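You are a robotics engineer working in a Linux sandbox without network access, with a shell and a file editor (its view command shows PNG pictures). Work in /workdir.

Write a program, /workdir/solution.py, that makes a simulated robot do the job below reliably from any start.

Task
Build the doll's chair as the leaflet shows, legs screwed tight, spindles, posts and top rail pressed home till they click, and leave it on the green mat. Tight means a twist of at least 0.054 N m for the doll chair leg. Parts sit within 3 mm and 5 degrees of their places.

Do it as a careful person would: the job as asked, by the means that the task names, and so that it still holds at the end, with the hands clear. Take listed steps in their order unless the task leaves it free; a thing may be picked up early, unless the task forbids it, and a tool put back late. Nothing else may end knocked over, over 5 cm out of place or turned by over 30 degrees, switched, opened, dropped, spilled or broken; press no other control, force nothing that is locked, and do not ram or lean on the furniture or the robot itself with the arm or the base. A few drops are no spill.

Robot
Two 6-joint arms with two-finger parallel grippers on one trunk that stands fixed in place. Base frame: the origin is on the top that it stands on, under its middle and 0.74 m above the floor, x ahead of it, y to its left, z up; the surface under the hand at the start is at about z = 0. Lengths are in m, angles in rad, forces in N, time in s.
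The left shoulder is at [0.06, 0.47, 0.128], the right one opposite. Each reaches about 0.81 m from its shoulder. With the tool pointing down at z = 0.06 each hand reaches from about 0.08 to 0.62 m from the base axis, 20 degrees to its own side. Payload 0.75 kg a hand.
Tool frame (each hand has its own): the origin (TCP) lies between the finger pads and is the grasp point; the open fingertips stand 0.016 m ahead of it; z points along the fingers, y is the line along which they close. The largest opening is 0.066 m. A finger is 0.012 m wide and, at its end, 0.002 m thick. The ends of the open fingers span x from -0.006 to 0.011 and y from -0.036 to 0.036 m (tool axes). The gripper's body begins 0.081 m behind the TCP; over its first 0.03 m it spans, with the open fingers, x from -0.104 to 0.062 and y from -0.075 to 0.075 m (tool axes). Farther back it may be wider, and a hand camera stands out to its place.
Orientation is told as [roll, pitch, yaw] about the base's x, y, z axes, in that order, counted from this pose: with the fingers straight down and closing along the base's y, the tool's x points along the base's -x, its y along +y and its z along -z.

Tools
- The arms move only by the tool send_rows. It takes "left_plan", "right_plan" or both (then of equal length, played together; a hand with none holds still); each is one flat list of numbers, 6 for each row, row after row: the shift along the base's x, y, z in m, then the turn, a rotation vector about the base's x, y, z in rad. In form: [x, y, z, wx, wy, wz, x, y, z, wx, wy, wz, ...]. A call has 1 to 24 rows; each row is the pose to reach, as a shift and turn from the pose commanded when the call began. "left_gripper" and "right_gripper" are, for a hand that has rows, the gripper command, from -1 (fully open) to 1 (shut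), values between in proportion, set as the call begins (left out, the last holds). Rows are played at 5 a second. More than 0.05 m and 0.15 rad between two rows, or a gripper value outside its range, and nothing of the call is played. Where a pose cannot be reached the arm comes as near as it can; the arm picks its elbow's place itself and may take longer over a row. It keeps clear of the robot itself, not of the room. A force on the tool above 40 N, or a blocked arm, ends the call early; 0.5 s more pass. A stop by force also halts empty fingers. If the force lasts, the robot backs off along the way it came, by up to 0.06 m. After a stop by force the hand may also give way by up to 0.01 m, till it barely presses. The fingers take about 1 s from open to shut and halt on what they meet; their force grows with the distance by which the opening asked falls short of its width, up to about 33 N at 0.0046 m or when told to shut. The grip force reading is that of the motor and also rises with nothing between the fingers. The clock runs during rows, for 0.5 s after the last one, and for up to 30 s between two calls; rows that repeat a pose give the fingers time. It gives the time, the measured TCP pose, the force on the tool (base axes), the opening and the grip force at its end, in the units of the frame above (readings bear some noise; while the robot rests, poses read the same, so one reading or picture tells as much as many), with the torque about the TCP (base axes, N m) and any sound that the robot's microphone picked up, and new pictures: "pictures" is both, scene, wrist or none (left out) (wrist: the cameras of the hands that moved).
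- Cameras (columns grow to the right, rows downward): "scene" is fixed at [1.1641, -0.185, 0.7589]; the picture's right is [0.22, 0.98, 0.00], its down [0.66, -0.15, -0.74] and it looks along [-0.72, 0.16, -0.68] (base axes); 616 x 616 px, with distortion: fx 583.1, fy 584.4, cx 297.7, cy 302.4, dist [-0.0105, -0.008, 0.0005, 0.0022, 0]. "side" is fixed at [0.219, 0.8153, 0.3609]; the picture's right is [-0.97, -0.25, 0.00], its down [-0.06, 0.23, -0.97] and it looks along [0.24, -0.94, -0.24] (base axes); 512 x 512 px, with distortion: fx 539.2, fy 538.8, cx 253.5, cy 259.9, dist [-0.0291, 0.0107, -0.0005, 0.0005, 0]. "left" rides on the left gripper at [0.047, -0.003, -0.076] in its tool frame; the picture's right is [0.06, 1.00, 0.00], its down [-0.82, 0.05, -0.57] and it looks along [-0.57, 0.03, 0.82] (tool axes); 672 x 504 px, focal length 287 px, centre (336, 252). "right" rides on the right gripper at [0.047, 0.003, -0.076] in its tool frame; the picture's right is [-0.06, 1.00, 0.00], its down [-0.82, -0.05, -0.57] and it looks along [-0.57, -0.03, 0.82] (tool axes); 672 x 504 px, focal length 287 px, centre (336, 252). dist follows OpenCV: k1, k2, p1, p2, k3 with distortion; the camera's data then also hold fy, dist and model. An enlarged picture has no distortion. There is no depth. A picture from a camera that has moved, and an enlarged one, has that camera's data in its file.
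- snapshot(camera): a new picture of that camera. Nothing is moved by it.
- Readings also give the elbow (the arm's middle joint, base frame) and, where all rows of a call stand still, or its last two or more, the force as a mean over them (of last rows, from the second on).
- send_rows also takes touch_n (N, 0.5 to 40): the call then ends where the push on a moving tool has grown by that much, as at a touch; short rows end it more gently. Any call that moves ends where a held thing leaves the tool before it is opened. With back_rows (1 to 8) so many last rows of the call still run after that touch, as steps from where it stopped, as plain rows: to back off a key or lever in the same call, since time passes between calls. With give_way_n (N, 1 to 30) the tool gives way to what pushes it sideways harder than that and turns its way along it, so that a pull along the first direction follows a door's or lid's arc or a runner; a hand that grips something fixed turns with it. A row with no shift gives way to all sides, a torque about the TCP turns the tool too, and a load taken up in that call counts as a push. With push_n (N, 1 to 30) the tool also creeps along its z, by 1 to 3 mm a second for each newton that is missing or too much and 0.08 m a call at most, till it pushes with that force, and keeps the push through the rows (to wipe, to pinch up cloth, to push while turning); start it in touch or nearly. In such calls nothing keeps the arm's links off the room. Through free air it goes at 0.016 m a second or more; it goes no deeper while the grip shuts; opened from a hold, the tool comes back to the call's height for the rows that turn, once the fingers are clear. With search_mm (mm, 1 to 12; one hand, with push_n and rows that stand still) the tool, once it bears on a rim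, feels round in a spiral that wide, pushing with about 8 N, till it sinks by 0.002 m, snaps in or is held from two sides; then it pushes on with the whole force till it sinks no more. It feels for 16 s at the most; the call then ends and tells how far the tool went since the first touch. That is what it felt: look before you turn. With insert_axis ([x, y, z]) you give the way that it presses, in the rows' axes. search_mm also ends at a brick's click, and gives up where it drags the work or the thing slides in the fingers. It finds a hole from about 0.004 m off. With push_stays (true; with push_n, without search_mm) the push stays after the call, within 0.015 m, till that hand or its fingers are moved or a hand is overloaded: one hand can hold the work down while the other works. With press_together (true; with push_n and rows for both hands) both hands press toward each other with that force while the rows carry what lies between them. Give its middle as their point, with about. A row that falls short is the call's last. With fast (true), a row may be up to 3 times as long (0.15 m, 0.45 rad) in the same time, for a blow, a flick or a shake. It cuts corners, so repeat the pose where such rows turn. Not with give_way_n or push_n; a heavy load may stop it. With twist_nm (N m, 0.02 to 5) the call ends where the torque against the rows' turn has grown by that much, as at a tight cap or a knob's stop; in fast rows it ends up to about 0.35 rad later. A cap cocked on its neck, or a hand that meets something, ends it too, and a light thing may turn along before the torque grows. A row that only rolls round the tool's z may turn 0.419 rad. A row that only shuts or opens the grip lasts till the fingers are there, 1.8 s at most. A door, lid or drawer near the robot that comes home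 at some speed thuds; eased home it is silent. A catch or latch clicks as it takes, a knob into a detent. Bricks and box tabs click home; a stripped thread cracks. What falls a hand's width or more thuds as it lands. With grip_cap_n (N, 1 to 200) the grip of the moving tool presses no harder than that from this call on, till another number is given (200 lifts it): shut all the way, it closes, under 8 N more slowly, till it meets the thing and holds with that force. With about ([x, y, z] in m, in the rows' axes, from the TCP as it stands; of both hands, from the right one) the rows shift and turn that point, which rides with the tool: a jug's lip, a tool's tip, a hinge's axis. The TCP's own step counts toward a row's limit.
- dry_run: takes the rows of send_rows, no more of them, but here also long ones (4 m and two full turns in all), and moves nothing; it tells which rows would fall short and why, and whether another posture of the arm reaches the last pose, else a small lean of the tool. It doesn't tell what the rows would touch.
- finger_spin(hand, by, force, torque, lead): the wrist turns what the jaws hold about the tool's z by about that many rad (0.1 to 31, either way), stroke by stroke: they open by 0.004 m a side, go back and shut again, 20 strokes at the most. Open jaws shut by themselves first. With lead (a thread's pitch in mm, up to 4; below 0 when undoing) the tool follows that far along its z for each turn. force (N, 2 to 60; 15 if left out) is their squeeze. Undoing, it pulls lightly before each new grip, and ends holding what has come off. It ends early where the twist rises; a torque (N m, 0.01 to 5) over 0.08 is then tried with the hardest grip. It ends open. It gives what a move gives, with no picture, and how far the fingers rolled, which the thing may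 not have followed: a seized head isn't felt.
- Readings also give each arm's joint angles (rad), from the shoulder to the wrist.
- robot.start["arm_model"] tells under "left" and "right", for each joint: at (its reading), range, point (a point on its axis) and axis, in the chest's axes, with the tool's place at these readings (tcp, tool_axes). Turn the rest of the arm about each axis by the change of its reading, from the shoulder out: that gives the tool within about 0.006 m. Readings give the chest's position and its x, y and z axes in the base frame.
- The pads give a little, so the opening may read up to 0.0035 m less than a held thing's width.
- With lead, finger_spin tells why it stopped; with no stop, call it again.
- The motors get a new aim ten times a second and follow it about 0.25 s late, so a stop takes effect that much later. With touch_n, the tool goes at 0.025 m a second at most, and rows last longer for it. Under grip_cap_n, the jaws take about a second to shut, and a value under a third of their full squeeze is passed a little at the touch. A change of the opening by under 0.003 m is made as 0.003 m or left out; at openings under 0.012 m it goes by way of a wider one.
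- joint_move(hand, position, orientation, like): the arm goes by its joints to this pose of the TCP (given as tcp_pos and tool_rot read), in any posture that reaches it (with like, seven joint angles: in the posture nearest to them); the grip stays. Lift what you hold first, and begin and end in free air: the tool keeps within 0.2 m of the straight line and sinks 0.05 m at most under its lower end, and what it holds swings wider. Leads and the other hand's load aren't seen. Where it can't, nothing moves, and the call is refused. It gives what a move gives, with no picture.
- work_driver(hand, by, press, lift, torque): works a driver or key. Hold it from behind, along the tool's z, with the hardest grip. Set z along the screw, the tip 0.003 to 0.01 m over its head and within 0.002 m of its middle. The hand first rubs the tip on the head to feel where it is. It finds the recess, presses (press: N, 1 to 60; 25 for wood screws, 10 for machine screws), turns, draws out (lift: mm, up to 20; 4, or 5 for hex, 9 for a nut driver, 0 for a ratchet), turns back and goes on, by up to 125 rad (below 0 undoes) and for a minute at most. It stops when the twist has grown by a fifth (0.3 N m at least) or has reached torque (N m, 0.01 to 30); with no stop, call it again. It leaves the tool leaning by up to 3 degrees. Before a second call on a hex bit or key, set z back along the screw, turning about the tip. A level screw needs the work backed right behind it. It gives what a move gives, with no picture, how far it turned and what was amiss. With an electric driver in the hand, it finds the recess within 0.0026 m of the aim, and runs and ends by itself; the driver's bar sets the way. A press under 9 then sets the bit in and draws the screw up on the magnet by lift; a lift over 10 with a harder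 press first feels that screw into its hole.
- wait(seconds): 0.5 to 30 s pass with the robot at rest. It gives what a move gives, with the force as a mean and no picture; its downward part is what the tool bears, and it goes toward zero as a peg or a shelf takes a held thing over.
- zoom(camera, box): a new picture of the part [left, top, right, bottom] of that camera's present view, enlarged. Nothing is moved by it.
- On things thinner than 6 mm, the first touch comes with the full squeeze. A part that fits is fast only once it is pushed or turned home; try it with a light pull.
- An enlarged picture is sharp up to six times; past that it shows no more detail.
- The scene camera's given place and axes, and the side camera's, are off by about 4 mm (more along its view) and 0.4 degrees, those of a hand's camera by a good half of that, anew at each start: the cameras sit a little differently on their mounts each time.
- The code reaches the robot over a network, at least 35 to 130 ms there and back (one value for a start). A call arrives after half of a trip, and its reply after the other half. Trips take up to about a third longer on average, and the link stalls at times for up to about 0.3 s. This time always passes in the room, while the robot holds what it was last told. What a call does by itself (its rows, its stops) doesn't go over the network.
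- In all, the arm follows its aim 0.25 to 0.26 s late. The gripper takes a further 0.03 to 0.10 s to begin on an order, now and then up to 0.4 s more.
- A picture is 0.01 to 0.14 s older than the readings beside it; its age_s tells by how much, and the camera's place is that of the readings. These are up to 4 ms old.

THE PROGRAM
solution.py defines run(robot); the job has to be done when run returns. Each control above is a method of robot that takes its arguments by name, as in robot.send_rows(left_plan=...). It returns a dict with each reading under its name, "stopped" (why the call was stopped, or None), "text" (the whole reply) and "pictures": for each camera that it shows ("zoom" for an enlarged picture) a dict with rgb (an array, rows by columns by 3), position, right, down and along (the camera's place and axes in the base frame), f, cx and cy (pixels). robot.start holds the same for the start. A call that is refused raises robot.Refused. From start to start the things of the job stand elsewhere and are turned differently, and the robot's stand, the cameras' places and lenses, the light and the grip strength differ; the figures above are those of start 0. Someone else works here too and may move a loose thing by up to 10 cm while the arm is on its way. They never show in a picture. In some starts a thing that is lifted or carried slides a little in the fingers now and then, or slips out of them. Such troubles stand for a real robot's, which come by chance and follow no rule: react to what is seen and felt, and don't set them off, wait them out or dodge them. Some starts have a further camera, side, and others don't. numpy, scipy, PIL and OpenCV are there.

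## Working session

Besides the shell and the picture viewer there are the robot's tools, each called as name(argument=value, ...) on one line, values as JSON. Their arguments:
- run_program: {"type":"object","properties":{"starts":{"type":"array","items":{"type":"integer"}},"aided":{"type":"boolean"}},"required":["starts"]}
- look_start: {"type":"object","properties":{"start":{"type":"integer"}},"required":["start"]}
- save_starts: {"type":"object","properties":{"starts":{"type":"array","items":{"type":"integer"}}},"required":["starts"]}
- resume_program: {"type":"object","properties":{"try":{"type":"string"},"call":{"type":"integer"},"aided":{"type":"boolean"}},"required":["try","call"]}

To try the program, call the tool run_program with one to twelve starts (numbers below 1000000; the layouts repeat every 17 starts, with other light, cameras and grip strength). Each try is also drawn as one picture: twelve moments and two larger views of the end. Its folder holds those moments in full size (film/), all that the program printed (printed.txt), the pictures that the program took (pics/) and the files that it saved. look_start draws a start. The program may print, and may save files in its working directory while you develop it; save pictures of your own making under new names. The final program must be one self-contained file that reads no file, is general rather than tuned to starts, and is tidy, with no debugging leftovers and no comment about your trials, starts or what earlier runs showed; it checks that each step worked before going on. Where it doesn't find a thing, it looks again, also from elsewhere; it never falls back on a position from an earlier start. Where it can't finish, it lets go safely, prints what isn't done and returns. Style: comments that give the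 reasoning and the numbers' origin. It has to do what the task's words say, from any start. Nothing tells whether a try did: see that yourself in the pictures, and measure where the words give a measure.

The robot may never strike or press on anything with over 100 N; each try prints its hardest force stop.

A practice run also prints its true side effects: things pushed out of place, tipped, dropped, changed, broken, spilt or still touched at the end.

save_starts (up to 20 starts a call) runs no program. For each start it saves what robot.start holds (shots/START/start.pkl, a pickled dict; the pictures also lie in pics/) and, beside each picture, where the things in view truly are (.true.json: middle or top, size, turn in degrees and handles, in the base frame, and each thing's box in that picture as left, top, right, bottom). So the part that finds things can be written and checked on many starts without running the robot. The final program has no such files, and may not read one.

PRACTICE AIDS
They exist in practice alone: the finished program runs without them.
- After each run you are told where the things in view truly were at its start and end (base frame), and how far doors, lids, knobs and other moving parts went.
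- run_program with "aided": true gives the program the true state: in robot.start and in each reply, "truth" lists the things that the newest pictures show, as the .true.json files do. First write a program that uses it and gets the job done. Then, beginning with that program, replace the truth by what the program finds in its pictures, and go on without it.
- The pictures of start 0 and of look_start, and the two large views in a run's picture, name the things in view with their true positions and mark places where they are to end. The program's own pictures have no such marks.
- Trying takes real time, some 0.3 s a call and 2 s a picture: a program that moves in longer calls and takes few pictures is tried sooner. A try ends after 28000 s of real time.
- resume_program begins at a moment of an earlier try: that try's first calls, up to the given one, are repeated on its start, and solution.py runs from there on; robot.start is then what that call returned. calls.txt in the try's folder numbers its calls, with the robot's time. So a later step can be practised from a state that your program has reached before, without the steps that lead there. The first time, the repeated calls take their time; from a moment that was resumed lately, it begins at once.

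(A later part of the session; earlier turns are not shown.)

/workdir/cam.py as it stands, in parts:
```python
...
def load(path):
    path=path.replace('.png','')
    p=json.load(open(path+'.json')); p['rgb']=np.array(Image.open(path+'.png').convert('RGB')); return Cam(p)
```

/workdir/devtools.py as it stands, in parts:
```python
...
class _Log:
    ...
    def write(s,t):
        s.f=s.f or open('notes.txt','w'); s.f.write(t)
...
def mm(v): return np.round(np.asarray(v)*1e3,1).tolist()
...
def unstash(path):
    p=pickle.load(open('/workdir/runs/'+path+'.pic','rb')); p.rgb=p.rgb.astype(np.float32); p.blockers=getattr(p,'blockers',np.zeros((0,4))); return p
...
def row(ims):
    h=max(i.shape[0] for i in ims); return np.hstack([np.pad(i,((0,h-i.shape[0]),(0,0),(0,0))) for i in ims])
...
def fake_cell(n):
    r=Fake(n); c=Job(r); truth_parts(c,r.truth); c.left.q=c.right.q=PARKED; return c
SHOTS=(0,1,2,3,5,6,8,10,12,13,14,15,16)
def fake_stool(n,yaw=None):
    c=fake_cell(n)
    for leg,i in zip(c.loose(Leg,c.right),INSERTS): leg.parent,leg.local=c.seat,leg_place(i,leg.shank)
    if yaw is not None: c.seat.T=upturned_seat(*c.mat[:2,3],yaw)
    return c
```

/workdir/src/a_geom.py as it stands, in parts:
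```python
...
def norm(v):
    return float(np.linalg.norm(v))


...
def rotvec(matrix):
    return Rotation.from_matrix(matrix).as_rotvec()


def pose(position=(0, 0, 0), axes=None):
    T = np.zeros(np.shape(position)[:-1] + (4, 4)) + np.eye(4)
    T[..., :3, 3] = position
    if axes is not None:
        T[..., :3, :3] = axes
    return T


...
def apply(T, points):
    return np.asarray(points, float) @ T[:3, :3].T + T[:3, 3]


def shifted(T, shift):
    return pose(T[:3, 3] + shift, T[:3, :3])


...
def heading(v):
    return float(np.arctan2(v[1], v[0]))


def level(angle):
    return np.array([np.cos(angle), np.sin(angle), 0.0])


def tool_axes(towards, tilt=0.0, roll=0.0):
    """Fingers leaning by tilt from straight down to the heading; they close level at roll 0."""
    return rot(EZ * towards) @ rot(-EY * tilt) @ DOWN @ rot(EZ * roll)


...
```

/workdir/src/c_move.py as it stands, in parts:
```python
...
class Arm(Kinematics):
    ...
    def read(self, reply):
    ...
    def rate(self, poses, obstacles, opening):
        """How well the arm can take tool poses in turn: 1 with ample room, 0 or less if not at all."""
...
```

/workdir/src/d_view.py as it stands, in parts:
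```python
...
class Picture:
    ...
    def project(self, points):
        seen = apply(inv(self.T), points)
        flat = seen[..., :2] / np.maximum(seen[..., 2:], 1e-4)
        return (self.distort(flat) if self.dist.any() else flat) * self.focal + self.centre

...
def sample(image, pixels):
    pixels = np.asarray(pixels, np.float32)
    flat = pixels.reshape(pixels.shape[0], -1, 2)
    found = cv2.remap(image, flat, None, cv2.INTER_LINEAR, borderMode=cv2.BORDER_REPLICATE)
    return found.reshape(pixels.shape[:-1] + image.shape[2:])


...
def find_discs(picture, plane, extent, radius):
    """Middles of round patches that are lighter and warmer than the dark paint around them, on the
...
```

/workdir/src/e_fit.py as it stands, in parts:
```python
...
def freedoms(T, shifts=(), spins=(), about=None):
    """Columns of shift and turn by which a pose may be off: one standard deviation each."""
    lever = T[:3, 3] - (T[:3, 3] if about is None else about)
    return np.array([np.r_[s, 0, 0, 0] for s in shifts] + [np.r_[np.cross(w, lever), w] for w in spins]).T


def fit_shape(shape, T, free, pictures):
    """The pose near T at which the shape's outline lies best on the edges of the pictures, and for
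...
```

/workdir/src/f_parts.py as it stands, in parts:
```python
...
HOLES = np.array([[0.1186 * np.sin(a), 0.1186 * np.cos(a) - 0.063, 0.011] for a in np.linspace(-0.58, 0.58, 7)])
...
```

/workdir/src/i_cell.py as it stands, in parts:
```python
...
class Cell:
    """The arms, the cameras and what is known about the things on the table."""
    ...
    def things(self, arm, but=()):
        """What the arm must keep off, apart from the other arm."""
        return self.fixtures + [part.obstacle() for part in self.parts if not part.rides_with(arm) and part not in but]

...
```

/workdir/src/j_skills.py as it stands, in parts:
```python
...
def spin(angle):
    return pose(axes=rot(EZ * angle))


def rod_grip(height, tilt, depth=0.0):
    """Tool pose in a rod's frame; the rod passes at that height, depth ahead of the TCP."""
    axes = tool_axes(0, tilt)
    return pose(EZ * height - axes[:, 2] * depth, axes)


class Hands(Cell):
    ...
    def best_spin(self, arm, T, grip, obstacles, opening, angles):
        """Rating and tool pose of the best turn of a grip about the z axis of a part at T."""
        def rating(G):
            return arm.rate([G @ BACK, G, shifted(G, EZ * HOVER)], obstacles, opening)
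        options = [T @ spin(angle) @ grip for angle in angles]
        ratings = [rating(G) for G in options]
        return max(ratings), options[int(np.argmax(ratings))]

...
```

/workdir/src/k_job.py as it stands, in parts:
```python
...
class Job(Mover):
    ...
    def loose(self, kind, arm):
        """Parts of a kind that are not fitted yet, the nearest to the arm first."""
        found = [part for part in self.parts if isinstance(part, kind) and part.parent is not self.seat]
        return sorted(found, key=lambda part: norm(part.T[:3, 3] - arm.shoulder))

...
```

```bash
cd /workdir; cat devtools.py; echo ------; cat build.py; echo ------; cat e2.py; echo -----; cat e3.py; echo ----; cat mont.py; ls runs
```

```text
import pickle, time, numpy as np
import lib
from lib import *
np.set_printoptions(legacy='1.25',suppress=True,linewidth=200)
class Rec:
    """robot wrapper that logs every call"""
    def __init__(s,robot,log=False):
        s.r=robot; s.start=robot.start; s.Refused=robot.Refused; s.log=log
        s.f=open('log.pkl','wb'); pickle.dump(('start',{},robot.start,0),s.f); s.n=0; s.truth=robot.start.get('truth'); s.t=robot.start['t']
    def __getattr__(s,name):
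        def f(**k):
            t=time.time(); s.n+=1
            r=getattr(s.r,name)(**k)
            if r.get('truth'): s.truth=r['truth']
            s.t=r.get('t',s.t)
            x=[l for l in r['text'].split('\n') if l and not l.startswith(('left','right','chest','t:','stops so far','pic','zoom','truth'))]
            if x and name not in('zoom','snapshot'): print('   >>',s.n,name,x,file=LOG,flush=True)
            pickle.dump((name,k,{a:b for a,b in r.items() if a!='pictures' or s.log},time.time()-t),s.f); s.f.flush()
            return r
        return f
class _Log:
    f=None
    def write(s,t):
        s.f=s.f or open('notes.txt','w'); s.f.write(t)
    def flush(s): s.f.flush()
LOG=_Log()
def readlog(d):
    import glob
    f=open(glob.glob(f'/workdir/runs/{d}/log.pkl')[0],'rb'); L=[]
    while True:
        try: L.append(pickle.load(f))
        except EOFError: return L
def truth_pose(t):
    R=rot(EZ*np.radians(t['yaw']))
    if t.get('tilt',0)>90: R=R@rot(EX*np.pi)
    return pose(t.get('centre',t.get('top')),R)
def leaflet_obst(c,yaw):
    T=pose([c[0],c[1],0],rot(EZ*np.radians(yaw)))  # front is -y
    a=np.arctan2(0.261,0.142)
    return [block(T@pose([0,-0.024,0.1335],rot(EX*a)),[0.42,0.297,0.002]),block(T@pose([0,0.03,0.06]),[0.42,0.13,0.12])]
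def truth_fixtures(truth):
    O=[lambda p:p[...,2], capsule([0,0,0],[0,0,1.1],0.045)]
    for t in named(truth,'leaflet'): O+=leaflet_obst(t['centre'],t['yaw'])
    return O
def truth_parts(cell,truth):
    cell.truth0=truth; cell.fixtures=truth_fixtures(truth)
    cell.seat=Seat(truth_pose(named(truth,'seat')[0])); cell.parts=[cell.seat]; cell.mat=truth_pose(named(truth,'mat')[0])
    for n,K in (('chair leg',Leg),('thin',Spindle),('post',Post)):
        cell.parts+=[K(pose(np.array(t['centre'])-EZ*K.length/2)) for t in named(truth,n)]
    cell.parts+=[Rail(truth_pose(t)@pose([0,0.0115,0])) for t in named(truth,'rail')]
    legs=named(truth,'chair leg'); g=pose(np.mean([l['centre'] for l in legs],0)*[1,1,0],truth_pose(dict(legs[0],tilt=0))[:3,:3])
    cell.tray=Tray(g@pose([0,.048,0]))
    for p in cell.parts:
        if p.name in('leg','rail'): p.attach(cell.tray)
    cell.parts.append(cell.tray)
def guarded(f):
    def run(robot):
        import traceback
        try: f(Rec(robot))
        except Exception as e: print('FAIL',repr(e)[:200],[f'{t.name}:{t.lineno}' for t in traceback.extract_tb(e.__traceback__)[1:]])
    return run
def save_state(cell,name):
    r,f=cell.robot,cell.fixtures; cell.robot=cell.fixtures=None
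    if len(cell.survey.sightings)>0 and name!='cal': cell.survey.sightings=[]
    pickle.dump(cell,open(name+'.pkl','wb')); cell.robot,cell.fixtures=r,f
    print('state',name,'after call',r.n,'t',r.t)
def load_state(path,robot):
    cell=pickle.load(open('/workdir/runs/'+path+'.pkl','rb')); cell.robot=robot; cell.fixtures=truth_fixtures(cell.truth0)
    cell.left.read(robot.start); cell.right.read(robot.start); return cell
def mm(v): return np.round(np.asarray(v)*1e3,1).tolist()
def named(T,n): return [t for t in T if n in t['name']]
def stash(p,name):
    p=copy.copy(p); p.rgb=p.rgb.astype(np.uint8); p.owner=None; p.__dict__.pop('shade',0); pickle.dump(p,open(name+'.pic','wb'))
def unstash(path):
    p=pickle.load(open('/workdir/runs/'+path+'.pic','rb')); p.rgb=p.rgb.astype(np.float32); p.blockers=getattr(p,'blockers',np.zeros((0,4))); return p
def overlay(p,shape,T,col=(255,0,255),im=None):
    im=p.rgb[...,::-1].astype(np.uint8).copy() if im is None else im
    pts,_,_=outline(p,[(apply(T,c),t) for c,t in shape],p.blockers)
    for u in p.project(pts): cv2.circle(im,(int(round(u[0]*16)),int(round(u[1]*16))),16,col,-1,cv2.LINE_AA,4)
    return im
def row(ims):
    h=max(i.shape[0] for i in ims); return np.hstack([np.pad(i,((0,h-i.shape[0]),(0,0),(0,0))) for i in ims])
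def _note(s,*a): print(f'[{s.robot.n} {s.robot.t:.0f}s]',*a,file=LOG,flush=True)
def _keep(s,tag,pictures,parts=(),T=None):
    ims=[]
    for p in pictures:
        im=p.rgb[...,::-1].astype(np.uint8).copy(); q=copy.copy(p); q.blockers=np.zeros((0,4))
        for k,part in enumerate(parts): overlay(q,part.shape,T if T is not None and k==0 else part.T,(255,0,255) if k==0 else (0,255,0),im)
        ims.append(im)
    cv2.imwrite(f'k{s.robot.n:04d}_{tag}.jpg',row(ims),[cv2.IMWRITE_JPEG_QUALITY,88])
def _true(s,part):
    """truth entry nearest to the part (needs an aided run)"""
    if not s.robot.truth: return None
    s.look(s.scene)
    key={'leg':'chair leg','spindle':'thin'}.get(part.name,part.name); c=part.corners() if part.shape else part.T[None,:3,3]; c=(c.min(0)+c.max(0))/2
    t=min(named(s.robot.truth,key),key=lambda t:norm(t['centre']-c),default=None)
    return t and (t['centre'],t['yaw'],t.get('tilt'),t['foot_top_z'])
Cell.note=_note; Cell.keep=_keep; Cell.true=_true; lib.mm=mm
def begin(robot):
    cell=Job(robot); truth_parts(cell,robot.start['truth']); cell.survey.places.append(flat_place(cell.seat.T))
    L,R=cell.left,cell.right
    for a in (L,R): a.swing(a.inverse(shifted(a.T,[0,0,0.02]),a.q))
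    for a in (L,R): cell.park(a)
    ins=apply(cell.seat.T,INSERTS); p=cell.look(cell.scene,ins,0.03)
    f=find_discs(p,pose(ins.mean(0)),0.14,INSERT_RADIUS); i,j=pair_up(ins,f,0.03,0.01)
    cell.survey.add(p,INSERTS[i],p.project(f[j])); T0=cell.seat.T
    for a in (L,R):
        n=cell.calibrate(a); cell.note(a.name,n)
        if a is L: cell.park(a)
    cell.note('rms',[round(float(np.sqrt(np.mean(m**2))),1) for m in cell.survey.misses()],'seat',mm(flat_place(cell.seat.T)-flat_place(T0)))
    cell.survey.sightings=[]
    return cell
LEAF={1:([0.15,-0.25],135),6:([0.19,-0.29],140)}
class Fake:
    def __init__(s,n):
        import glob,json
        s.start=pickle.load(open(f'/workdir/shots/{n}/start.pkl','rb')); s.n=s.t=0; T=[]
        for f in sorted(glob.glob(f'/workdir/shots/{n}/pics/*.true.json')):
            for t in json.load(open(f))['things']:
                if not any(t['name']==u['name'] and t.get('centre')==u.get('centre') for u in T): T.append(t)
        s.truth=T
def fake_cell(n):
    r=Fake(n); c=Job(r); truth_parts(c,r.truth); c.left.q=c.right.q=PARKED; return c
SHOTS=(0,1,2,3,5,6,8,10,12,13,14,15,16)
def fake_stool(n,yaw=None):
    c=fake_cell(n)
    for leg,i in zip(c.loose(Leg,c.right),INSERTS): leg.parent,leg.local=c.seat,leg_place(i,leg.shank)
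    if yaw is not None: c.seat.T=upturned_seat(*c.mat[:2,3],yaw)
    return c
------
import sys,glob
files=sorted(glob.glob('/workdir/src/[a-y]_*.py'))
extra=sys.argv[1:]
txt=''.join(open(f).read() for f in files+extra)
open('/workdir/solution.py','w').write(txt)
open('/workdir/lib.py','w').write(''.join(open(f).read() for f in files))
------
import sys; sys.path.insert(0,'/workdir')
from devtools import *
@guarded
def run(robot):
    cell=begin(robot); R=cell.right; save_state(cell,'cal')
    cell.fit_legs(); cell.note(cell.true(cell.seat)); save_state(cell,'legs')
    cell.stand_up(); cell.note(mm(cell.seat.T[:3,3]),cell.true(cell.seat)); save_state(cell,'up')
-----
import sys; sys.path.insert(0,'/workdir')
from devtools import *
@guarded
def run(robot):
    cell=load_state('025_start10/up',robot); k=0
    H=apply(cell.seat.T,HOLES); pts=np.vstack([H,cell.seat.corners()])
    stash(cell.look(cell.scene,cell.seat.corners(),0.01),'h_s')
    for arm in (cell.left,cell.right):
        for q in cell.viewpoints(arm,H,(0.17,0.3),(0.6,1.6),40,cell.obstacles(arm))[:3]:
            cell.travel(arm,q); stash(cell.look(arm,pts,0.008),f'h_{k}'); k+=1
        cell.park(arm)
    print(k)
----
import sys
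from PIL import Image, ImageDraw
def mont(files,out,n=3,scale=1.0,label=True):
    ims=[Image.open(f).convert('RGB') for f in files]
    w=max(i.width for i in ims); h=max(i.height for i in ims)
    w=int(w*scale);h=int(h*scale)
    W=Image.new('RGB',(w*n,h*((len(ims)+n-1)//n)))
    for k,(i,f) in enumerate(zip(ims,files)):
        i=i.resize((int(i.width*scale),int(i.height*scale)),Image.LANCZOS)
        if label: ImageDraw.Draw(i).text((3,3),'/'.join(f.split('/')[-3:]),fill=(255,0,255))
        W.paste(i,((k%n)*w,(k//n)*h))
    W.save(out)
if __name__=='__main__':
    mont(sys.argv[4:],sys.argv[1],int(sys.argv[2]),float(sys.argv[3]))
002_start0
003_start0
005_start0
006_start0
008_start0
008_start2
008_start3
009_start0
009_start3
010_start3
011_start3
012_start3
013_start3
014_start3
015_start3
016_start3
017_start3
018_start3
019_start0
019_start1
019_start3
019_start6
020_start0
021_start0
021_start10
021_start3
022_start0
022_start10
022_start3
023_start10
023_start3
024_start10
024_start3
025_start10
025_start3
026_start10
027_start10
```

```bash
cd /workdir; cat > t1.py <<'E'
from devtools import *
ims=[]
for k in ['s',0,1,2,3,4,5]:
    p=unstash(f'027_start10/h_{k}'); im=p.rgb[...,::-1].astype(np.uint8).copy(); print(k,im.shape,p.eye.round(3))
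    ims.append(cv2.resize(im,None,fx=504/im.shape[0],fy=504/im.shape[0]))
a=row(ims[:3]); b=row(ims[3:6]); w=max(a.shape[1],b.shape[1])
cv2.imwrite('view/a.png',np.vstack([np.pad(x,((0,0),(0,w-x.shape[1]),(0,0))) for x in (a,b)]))
E
rm -f view/a.png; python3 t1.py
```

```text
s (616, 616, 3) [ 1.332 -0.034  1.1  ]
0 (504, 672, 3) [ 0.281 -0.017  0.275]
1 (504, 672, 3) [0.427 0.05  0.302]
2 (504, 672, 3) [0.355 0.031 0.264]
3 (504, 672, 3) [ 0.282 -0.23   0.32 ]
4 (504, 672, 3) [ 0.477 -0.25   0.325]
5 (504, 672, 3) [ 0.346 -0.174  0.385]
```

View /workdir/view/a.png

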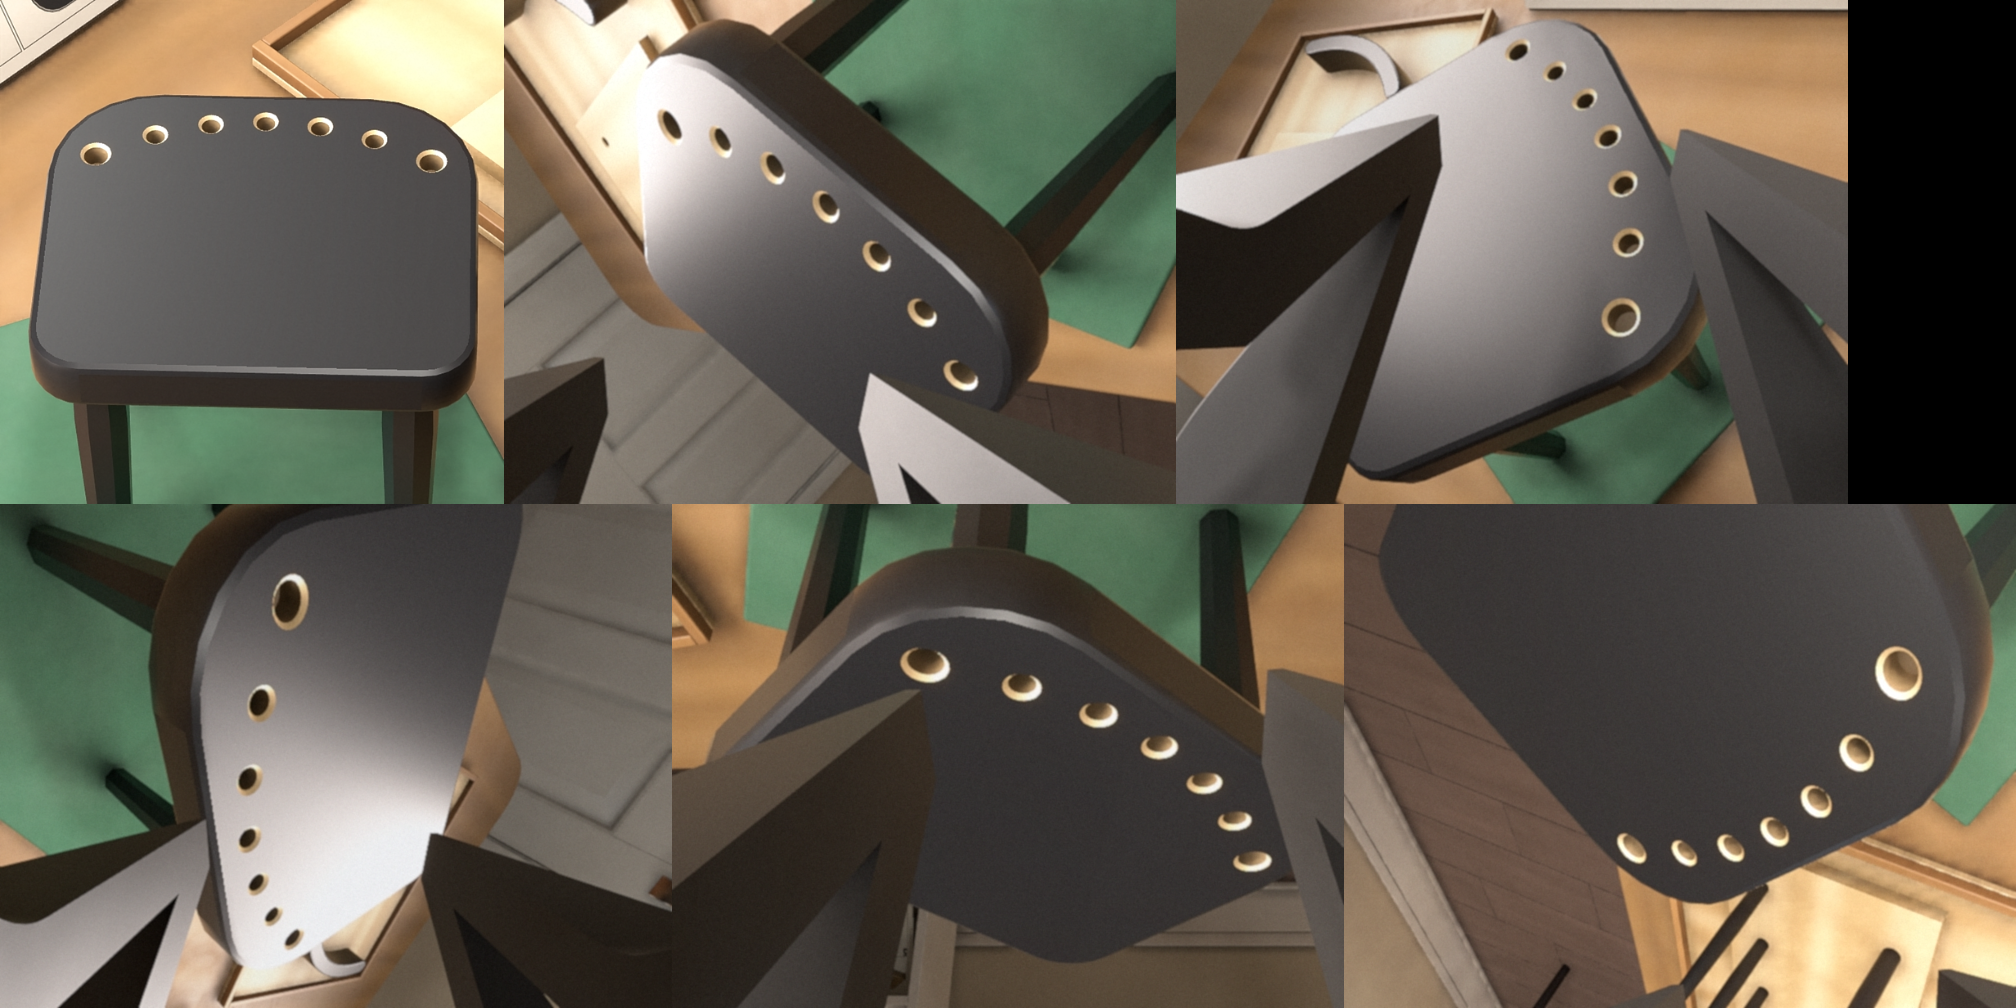

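```bash
cd /workdir; cat > t1.py <<'E'
from devtools import *
cell=pickle.load(open('runs/025_start10/up.pkl','rb'))
P=[unstash(f'027_start10/h_{k}') for k in ['s',0,1,2,3,4,5]]
seat=cell.seat; T=seat.T; print(mm(T[:3,3]),np.degrees(heading(T[:3,0])))
shape=[(apply(inv(T)@p.T,c),t) for p in cell.work for c,t in p.shape]
T,q=fit_shape(shape,T,freedoms(T,np.eye(3)*.002,np.eye(3)*.01),P); print(mm(T[:3,3]),np.degrees(rotvec(T[:3,:3])),q.round(2))
ims=[]
for p in P:
    plane=T@pose([0,0.04,0.011])
    for r in (0.0050,0.0060):
        f=apply(inv(T),find_discs(p,plane,0.09,r)); f=f[np.argsort(f[:,0])]
        print(r,[mm(v[:2]) for v in f])
    xs=np.arange(-.09,.09,.0001); ys=np.arange(.035,-.02,-.0001)
    g=np.stack([*np.meshgrid(xs,ys),np.zeros((len(ys),len(xs)))],-1)
    ims.append(sample(p.rgb,p.project(apply(plane,g)))[...,::-1].astype(np.uint8))
cv2.imwrite('view/a.png',cv2.resize(np.vstack([ims[0],ims[6],ims[2]]),None,fx=.8,fy=.8))
pickle.dump(T,open('view/T.pkl','wb'))
E
rm -f view/a.png; python3 t1.py
```

```text
[484.9, -76.4, 141.0] 88.81926872127751
[484.5, -76.5, 141.0] [-0.16404481  0.04485682 88.7753743 ] [0.84 0.53 0.38 0.4  0.33 0.52 0.41]
0.005 [[-42.0, 46.8], [-21.0, 53.0], [0.0, 55.1], [21.1, 53.1], [42.0, 47.0]]
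0.006 [[-63.9, 36.0], [-42.0, 46.8], [-21.0, 53.0], [0.0, 55.1], [21.1, 53.1], [42.0, 47.0], [64.1, 36.4]]
0.005 [[0.4, 55.4], [21.3, 53.3], [42.2, 47.1]]
0.006 [[21.3, 53.2], [42.2, 47.1], [64.3, 36.2]]
0.005 [[-20.6, 53.5], [0.3, 55.5], [21.2, 53.5], [42.1, 47.4]]
0.006 [[-20.6, 53.5], [0.3, 55.5], [21.1, 53.5], [42.1, 47.5], [64.1, 36.7]]
0.005 [[42.4, 46.7]]
0.006 [[42.4, 46.7], [64.3, 35.9]]
0.005 [[-43.4, 48.3], [-22.5, 54.3], [-1.6, 56.3], [19.4, 54.3], [40.3, 48.2]]
0.006 [[-65.2, 37.7], [-43.4, 48.3], [-22.4, 54.3], [-1.5, 56.2], [19.5, 54.2], [40.3, 48.2], [62.2, 37.5]]
0.005 [[-42.4, 47.1], [-21.5, 53.2], [-0.5, 55.2], [20.6, 53.2], [41.7, 47.2]]
0.006 [[-64.4, 36.4], [-42.4, 47.1], [-21.5, 53.2], [-0.5, 55.3], [20.6, 53.2], [41.7, 47.2], [63.7, 36.6]]
0.005 [[-42.3, 46.8], [-21.3, 52.9], [-0.2, 54.9], [20.8, 52.9], [41.8, 46.8]]
0.006 [[-64.2, 36.1], [-42.2, 46.8], [-21.2, 52.9], [-0.2, 54.9], [20.8, 52.9], [41.8, 46.8], [63.8, 36.0]]
```

View /workdir/view/a.png

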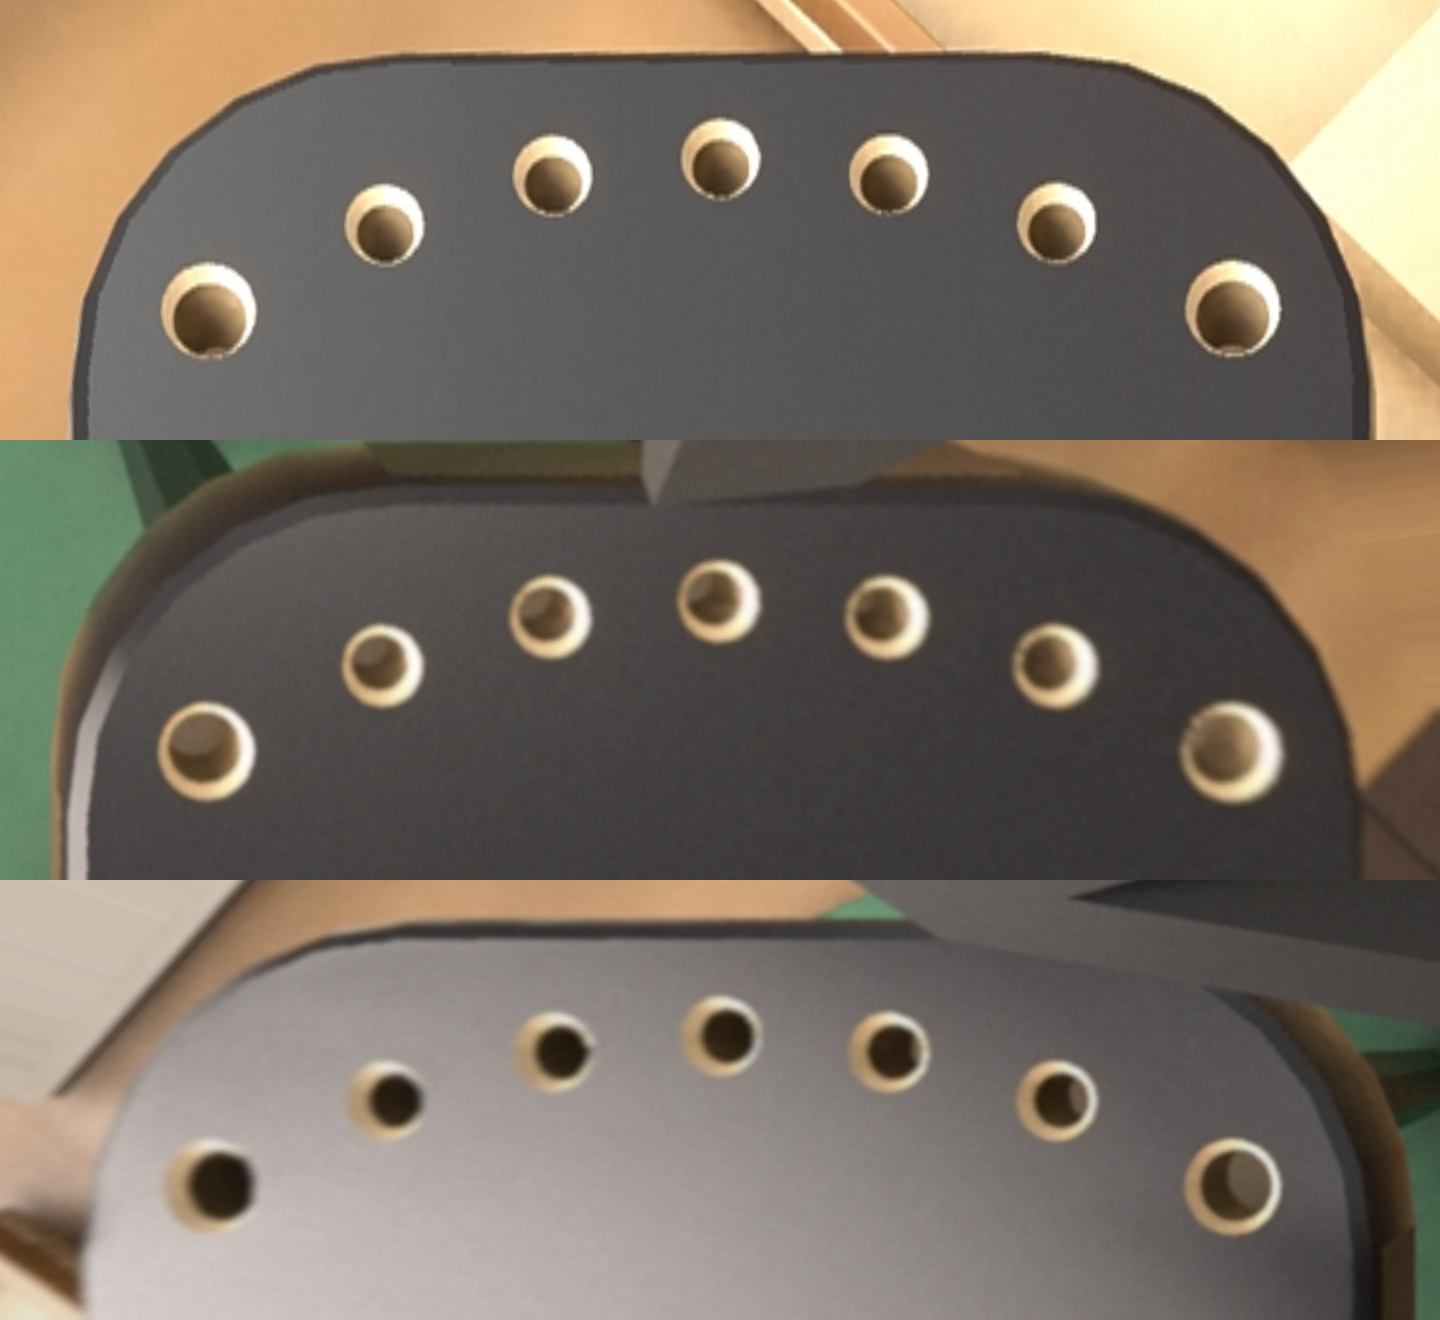

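```bash
cd /workdir; python3 - <<'E'
import re
s=open('src/f_parts.py').read()
s=re.sub(r"HOLES = .*\nHOLE_RADIUS = 0.005\n","HOLES = np.array([(x, 55 - 19 * (x / 64) ** 2, 11) for x in (-64, -42, -21, 0, 21, 42, 64)]) / 1000\nHOLE_RADIUS = 0.0055  # of the mouths: 5 mm for a spindle, 6 mm for a post\n",s)
open('src/f_parts.py','w').write(s)
E
python3 build.py
cat > t1.py <<'E'
from devtools import *
import sys
Cell.note=lambda *a:None
def study(n,yaw,shift):
    c=fake_stool(n); L,R=c.left,c.right
    to=level(heading(L.shoulder-c.mat[:3,3]))
    c.seat.T=pose(np.r_[c.mat[:2,3],0.141]+to*shift,rot(EZ*yaw))
    H=apply(c.seat.T,HOLES); order=sorted(range(1,6),key=lambda i:-norm(H[i]-L.shoulder))+sorted((0,6),key=lambda i:-norm(H[i]-L.shoulder))
    out=[]
    for i in order:
        rod=c.loose(Post if i in(0,6) else Spindle,L)[0]; obst=c.things(L,[rod]); best=(-9,)
        goal=c.seat.T@pose(HOLES[i]-EZ*.008); h0=heading(H[i]-L.shoulder)-yaw
        for tilt in (0.7,0.9,1.1,1.3,1.5):
          for h,d in ((0.106,0.004),):
            for a in np.radians(np.arange(-50,51,10)):
                G=goal@spin(h0+a)@rod_grip(h,tilt,d)
                r=L.rate([G@BACK,G,shifted(G,EZ*.03)],obst,rod.width+.004)
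                best=max(best,(round(r,2),tilt,int(round(np.degrees(a)))))
        out.append(best); rod.parent,rod.local=c.seat,pose(HOLES[i]-EZ*.008)
    rail=[p for p in c.parts if p.name=='rail'][0]; best=(-9,)
    goal=c.seat.T@pose(HOLES[3]+EZ*(0.108+.015))
    for tilt in np.arange(-1.2,1.21,.2):
        G=goal@pose([0,0,0.004],tool_axes(0,tilt))
        best=max(best,(round(R.rate([G@BACK,G,shifted(G,EZ*.03)],c.fixtures,0.03),2),round(tilt,1)))
        G=G@spin(np.pi)
        best=max(best,(round(R.rate([G@BACK,G,shifted(G,EZ*.03)],c.fixtures,0.03),2),round(tilt,1)))
    print(n,mm(c.mat[:2,3]),round(np.degrees(yaw)),shift,out,best)
M={n:fake_cell(n).mat for n in SHOTS}
for n in SHOTS: print(n,mm(M[n][:2,3]),round(np.degrees(heading(M[n][:3,0]))),round(norm(M[n][:2,3]-[.06,.47]),3),round(norm(M[n][:2,3]-[.06,-.47]),3))
far=max(SHOTS,key=lambda n:norm(M[n][:2,3]-[.06,.47])); near=min(SHOTS,key=lambda n:norm(M[n][:2,3]-[.06,.47]))
for n in (far,near):
    for yaw in (15,30,45,60,75,90,105):
        for shift in (0,0.025): study(n,np.radians(yaw),shift)
E
time python3 t1.py
```

```text
0 [434.0, -86.0] 139 0.67 0.536
1 [386.0, -73.0] -130 0.633 0.514
2 [411.0, -58.0] -37 0.634 0.541
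3 [435.0, -71.0] -62 0.658 0.548
5 [387.0, -87.0] 32 0.646 0.504
6 [444.0, -53.0] 147 0.649 0.567
8 [462.0, -83.0] -46 0.684 0.558
10 [485.0, -85.0] -157 0.699 0.573
12 [445.0, -85.0] 39 0.675 0.544
13 [498.0, -120.0] 49 0.735 0.561
14 [424.0, -69.0] 136 0.65 0.542
15 [414.0, -118.0] 144 0.686 0.499
16 [439.0, -72.0] 35 0.661 0.55
13 [498.0, -120.0] 15 0 [(1.0, 1.5, 30), (0.51, 1.5, 40), (0.25, 1.5, -20), (0.3, 1.5, 20), (0.44, 1.5, 30), (-0.03, 1.5, 10), (0.59, 1.5, 30)] (1.0, 1.2)
13 [498.0, -120.0] 15 0.025 [(1.0, 1.5, 40), (0.62, 1.5, 50), (0.39, 1.5, 50), (0.31, 1.5, 20), (0.44, 1.5, 30), (-0.04, 1.5, 10), (0.59, 1.5, 30)] (1.0, 1.2)
13 [498.0, -120.0] 30 0 [(1.0, 1.5, 30), (0.28, 1.5, 20), (1.0, 1.5, 40), (0.3, 1.5, 20), (0.12, 1.5, 10), (0.22, 1.5, -40), (0.5, 1.5, 40)] (1.0, 0.8)
13 [498.0, -120.0] 30 0.025 [(1.0, 1.5, 40), (0.41, 1.5, 50), (1.0, 1.5, 40), (0.31, 1.5, 20), (0.12, 1.5, 10), (0.3, 1.5, -50), (0.53, 1.5, 50)] (1.0, 1.0)
13 [498.0, -120.0] 45 0 [(1.0, 1.5, 30), (0.3, 1.5, -40), (1.0, 1.5, 30), (0.3, 1.5, -20), (0.1, 1.5, -10), (0.18, 1.5, 40), (0.52, 1.5, -40)] (1.0, 0.8)
13 [498.0, -120.0] 45 0.025 [(1.0, 1.5, 40), (0.44, 1.5, -50), (1.0, 1.5, 30), (0.31, 1.5, -20), (0.1, 1.5, -10), (0.26, 1.5, 50), (0.53, 1.5, -40)] (1.0, 0.8)
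13 [498.0, -120.0] 60 0 [(1.0, 1.5, 30), (0.54, 1.5, -40), (0.27, 1.5, -40), (0.3, 1.5, -20), (0.44, 1.5, -20), (-0.08, 1.5, -10), (0.61, 1.5, -30)] (1.0, 0.8)
13 [498.0, -120.0] 60 0.025 [(1.0, 1.5, 40), (0.57, 1.5, -40), (0.43, 1.5, -50), (0.31, 1.5, -20), (0.45, 1.5, -20), (-0.09, 1.5, -10), (0.61, 1.5, -30)] (1.0, 0.8)
13 [498.0, -120.0] 75 0 [(0.89, 1.5, 30), (0.7, 1.5, -30), (0.56, 1.5, -40), (0.36, 1.5, -50), (0.34, 1.5, -20), (-0.2, 1.5, 10), (0.51, 1.5, -20)] (1.0, 1.2)
13 [498.0, -120.0] 75 0.025 [(1.0, 1.5, 30), (0.71, 1.5, -30), (0.58, 1.5, -40), (0.51, 1.5, -50), (0.38, 1.5, -50), (-0.04, 1.1, 0), (0.53, 1.5, -20)] (1.0, 1.2)
13 [498.0, -120.0] 90 0 [(0.84, 1.5, 20), (0.54, 1.5, -20), (0.59, 1.5, -30), (0.65, 1.5, -40), (0.57, 1.5, -50), (-0.39, 1.5, 10), (0.75, 1.5, -50)] (1.0, 1.2)
13 [498.0, -120.0] 90 0.025 [(0.97, 1.5, 30), (0.55, 1.5, -20), (0.59, 1.5, -30), (0.65, 1.5, -40), (0.69, 1.5, -50), (-0.08, 1.3, 20), (0.78, 1.5, -50)] (1.0, 1.2)
13 [498.0, -120.0] 105 0 [(0.68, 1.5, 20), (0.31, 1.5, -20), (0.39, 1.5, -20), (0.5, 1.5, -30), (0.63, 1.5, -40), (-9.0, 1.5, 50), (0.96, 1.5, -50)] (1.0, 1.2)
13 [498.0, -120.0] 105 0.025 [(0.85, 1.5, 20), (0.5, 1.1, 0), (0.43, 1.1, -10), (0.5, 1.5, -20), (0.62, 1.5, -40), (-0.4, 1.5, 10), (1.0, 1.5, -50)] (1.0, 1.2)
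1 [386.0, -73.0] 15 0 [(1.0, 1.5, 50), (0.63, 1.5, 50), (0.3, 1.5, 50), (1.0, 1.5, 40), (0.06, 1.5, -10), (0.28, 1.5, -50), (0.52, 1.5, 40)] (1.0, 1.2)
1 [386.0, -73.0] 15 0.025 [(1.0, 1.5, 50), (0.63, 1.5, 50), (0.31, 0.7, 50), (1.0, 1.5, 40), (0.06, 1.5, -10), (0.28, 1.5, -50), (0.6, 1.5, 40)] (1.0, 1.2)
1 [386.0, -73.0] 30 0 [(1.0, 1.5, 50), (1.0, 1.5, 30), (0.43, 1.5, 20), (0.44, 1.5, -20), (0.02, 1.5, -10), (0.53, 1.5, -50), (0.33, 1.1, 50)] (1.0, 1.2)
1 [386.0, -73.0] 30 0.025 [(1.0, 1.5, 50), (1.0, 1.5, 30), (0.43, 1.5, 20), (0.44, 1.5, -20), (0.03, 1.5, -10), (0.53, 1.5, -50), (0.31, 1.5, 40)] (1.0, 1.2)
1 [386.0, -73.0] 45 0 [(1.0, 1.5, 30), (0.58, 1.5, -50), (0.32, 1.5, -20), (1.0, 1.5, 20), (0.04, 1.5, -10), (0.1, 1.5, 40), (0.61, 1.5, -40)] (1.0, 0.8)
1 [386.0, -73.0] 45 0.025 [(1.0, 1.5, 30), (0.59, 0.7, -50), (0.31, 1.5, -20), (1.0, 1.5, 20), (0.04, 1.5, -10), (0.09, 1.5, 40), (0.6, 1.5, -40)] (1.0, 0.8)
1 [386.0, -73.0] 60 0 [(1.0, 1.5, 30), (0.73, 1.5, -40), (0.58, 1.5, -50), (0.31, 1.5, -50), (0.44, 1.5, -20), (0.0, 0.9, -30), (0.57, 1.5, -30)] (1.0, 0.8)
1 [386.0, -73.0] 60 0.025 [(1.0, 1.5, 30), (0.74, 0.7, -40), (0.6, 0.7, -50), (0.32, 0.7, -50), (0.45, 1.5, -20), (0.08, 0.7, -30), (0.57, 1.5, -30)] (1.0, 0.8)
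1 [386.0, -73.0] 75 0 [(1.0, 1.5, 30), (0.61, 1.5, -30), (0.57, 1.5, -40), (0.64, 1.5, -50), (0.47, 1.5, -50), (-0.1, 1.1, 0), (0.58, 1.5, -20)] (1.0, 1.0)
1 [386.0, -73.0] 75 0.025 [(1.0, 1.5, 30), (0.63, 0.7, -20), (0.58, 0.7, -40), (0.65, 0.7, -50), (0.48, 0.7, -50), (-0.02, 0.7, -20), (0.58, 1.5, -20)] (1.0, 0.8)
1 [386.0, -73.0] 90 0 [(1.0, 1.5, 30), (0.65, 0.9, -10), (0.64, 0.7, -20), (0.58, 0.7, -30), (0.62, 1.5, -50), (-0.04, 1.1, -40), (0.94, 0.7, -50)] (1.0, 1.2)
1 [386.0, -73.0] 90 0.025 [(1.0, 1.5, 30), (0.73, 0.7, -10), (0.64, 1.5, -20), (0.59, 0.7, -30), (0.63, 0.7, -50), (-0.01, 1.3, 30), (0.94, 0.7, -50)] (1.0, 1.2)
1 [386.0, -73.0] 105 0 [(1.0, 1.5, 40), (0.54, 0.9, 10), (0.53, 0.7, -10), (0.59, 0.7, -20), (0.72, 0.7, -30), (-0.01, 1.1, -30), (1.0, 1.5, -40)] (1.0, 1.2)
1 [386.0, -73.0] 105 0.025 [(1.0, 1.5, 30), (0.64, 0.7, 10), (0.55, 0.7, -10), (0.59, 0.7, -20), (0.72, 0.7, -30), (-0.02, 1.1, -30), (1.0, 1.5, -40)] (1.0, 1.2)
real	0m21.618s
user	0m21.284s
sys	0m0.186s
```

```bash
cd /workdir; cat > t1.py <<'E'
from devtools import *
import sys
Cell.note=lambda *a:None
def study(n,off,shift,order):
    c=fake_stool(n); L,R=c.left,c.right
    h=heading(L.shoulder-c.mat[:3,3]); yaw=h-np.pi/2+off
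    c.seat.T=pose(np.r_[c.mat[:2,3],0.141]+level(h)*shift,rot(EZ*yaw))
    H=apply(c.seat.T,HOLES)
    out=[]
    for i in order:
        K=Post if i in(0,6) else Spindle; obst=c.things(L); best=(-9,)
        goal=c.seat.T@pose(HOLES[i]-EZ*.008); h0=heading(H[i]-L.shoulder)-yaw
        for tilt in (0.7,0.85,1.0,1.15,1.3,1.45):
          for roll in (0,1):
            g=rod_grip(0.106,tilt,0.006)@spin(roll*np.pi)
            place=max((round(L.rate([G@BACK,G,shifted(G,EZ*.03)],obst,K.width+.004),2),int(a)) for a in np.arange(-70,71,10) for G in [goal@spin(h0+np.radians(a))@g])
            if place[0]<=best[0]: continue
            for rod in c.loose(K,L):
                pick,_=c.best_spin(L,rod.T,g,c.things(L,[rod]),K.width+.016,ROUND[::2])
                best=max(best,(min(round(pick,2),place[0]),tilt,roll,place[1],rod),key=lambda b:b[0])
                if pick>place[0]: break
        out.append(best[:-1]); rod=best[-1]; rod.parent,rod.local=c.seat,pose(HOLES[i]-EZ*.008)
    print(n,round(np.degrees(yaw)),shift,out,flush=True)
for n in SHOTS[int(sys.argv[1])::2]:
    study(n,0,0.028,(1,2,3,4,5,0,6))
E
(python3 t1.py 0 > view/o0.txt & python3 t1.py 1 > view/o1.txt; wait); cat view/o0.txt view/o1.txt
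```

```text
0 34 0.028 [(1.0, 0.7, 0, 30), (0.83, 1.45, 0, -70), (0.53, 1.45, 0, -70), (0.47, 1.45, 0, -30), (0.55, 1.45, 0, -40), (0.55, 1.3, 0, 50), (0.67, 1.45, 0, -60)]
2 34 0.028 [(1.0, 0.7, 0, 50), (0.89, 1.45, 0, -70), (0.55, 1.45, 0, -70), (0.47, 1.45, 0, -30), (0.54, 1.45, 0, -40), (0.53, 1.45, 0, 40), (0.67, 1.45, 0, -60)]
5 30 0.028 [(1.0, 0.7, 0, 40), (0.89, 1.45, 0, -70), (0.55, 1.45, 0, -70), (0.47, 1.45, 0, -30), (0.55, 1.45, 0, -40), (0.35, 1.0, 0, 50), (0.67, 1.45, 0, -60)]
8 36 0.028 [(1.0, 0.7, 0, 10), (0.69, 1.45, 0, -60), (0.47, 1.45, 0, -30), (0.47, 1.45, 0, -30), (0.55, 1.45, 0, -40), (0.67, 1.45, 0, 60), (0.67, 1.45, 0, -60)]
12 35 0.028 [(1.0, 0.7, 0, 20), (0.77, 1.45, 0, -70), (0.5, 1.45, 0, -70), (0.47, 1.45, 0, -30), (0.55, 1.45, 0, -40), (0.65, 1.45, 0, 50), (0.67, 1.45, 0, -60)]
14 34 0.028 [(1.0, 0.7, 0, 40), (0.89, 1.45, 0, -70), (0.55, 1.45, 0, -70), (0.47, 1.45, 0, -30), (0.55, 1.45, 0, -40), (0.57, 1.15, 0, 60), (0.67, 1.45, 0, -60)]
16 35 0.028 [(1.0, 0.7, 0, 30), (0.89, 1.45, 0, -70), (0.55, 1.45, 0, -70), (0.47, 1.45, 0, -30), (0.55, 1.45, 0, -40), (0.64, 1.45, 0, 50), (0.67, 1.45, 0, -60)]
1 31 0.028 [(1.0, 0.7, 0, 50), (0.89, 1.45, 0, -70), (0.55, 1.45, 0, -70), (0.47, 1.45, 0, -30), (0.54, 1.45, 0, -40), (0.4, 1.3, 0, 40), (0.67, 1.45, 0, -60)]
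3 35 0.028 [(1.0, 0.7, 0, 30), (0.89, 1.45, 0, -70), (0.55, 1.45, 0, -70), (0.47, 1.45, 0, -30), (0.55, 1.45, 0, -40), (0.55, 1.15, 0, 60), (0.67, 1.45, 0, -60)]
6 36 0.028 [(1.0, 0.7, 0, 40), (0.89, 1.45, 0, -70), (0.55, 1.45, 0, -70), (0.47, 1.45, 0, -30), (0.55, 1.45, 0, -40), (0.64, 1.45, 0, 50), (0.67, 1.45, 0, -60)]
10 37 0.028 [(1.0, 0.85, 0, 30), (0.69, 1.45, 0, -60), (0.47, 1.45, 0, -30), (0.47, 1.45, 0, -30), (0.55, 1.45, 0, -40), (0.65, 1.45, 0, 50), (0.65, 1.45, 0, -50)]
13 37 0.028 [(1.0, 1.0, 0, 20), (0.53, 1.45, 0, -50), (0.47, 1.45, 0, -30), (0.47, 1.45, 0, -30), (0.56, 1.45, 0, -40), (0.53, 1.45, 0, 40), (0.53, 1.45, 0, -40)]
15 31 0.028 [(1.0, 0.7, 0, 10), (0.69, 1.45, 0, -60), (0.47, 1.45, 0, -30), (0.47, 1.45, 0, -30), (0.55, 1.45, 0, -40), (0.5, 1.45, 0, 40), (0.65, 1.45, 0, -50)]
```

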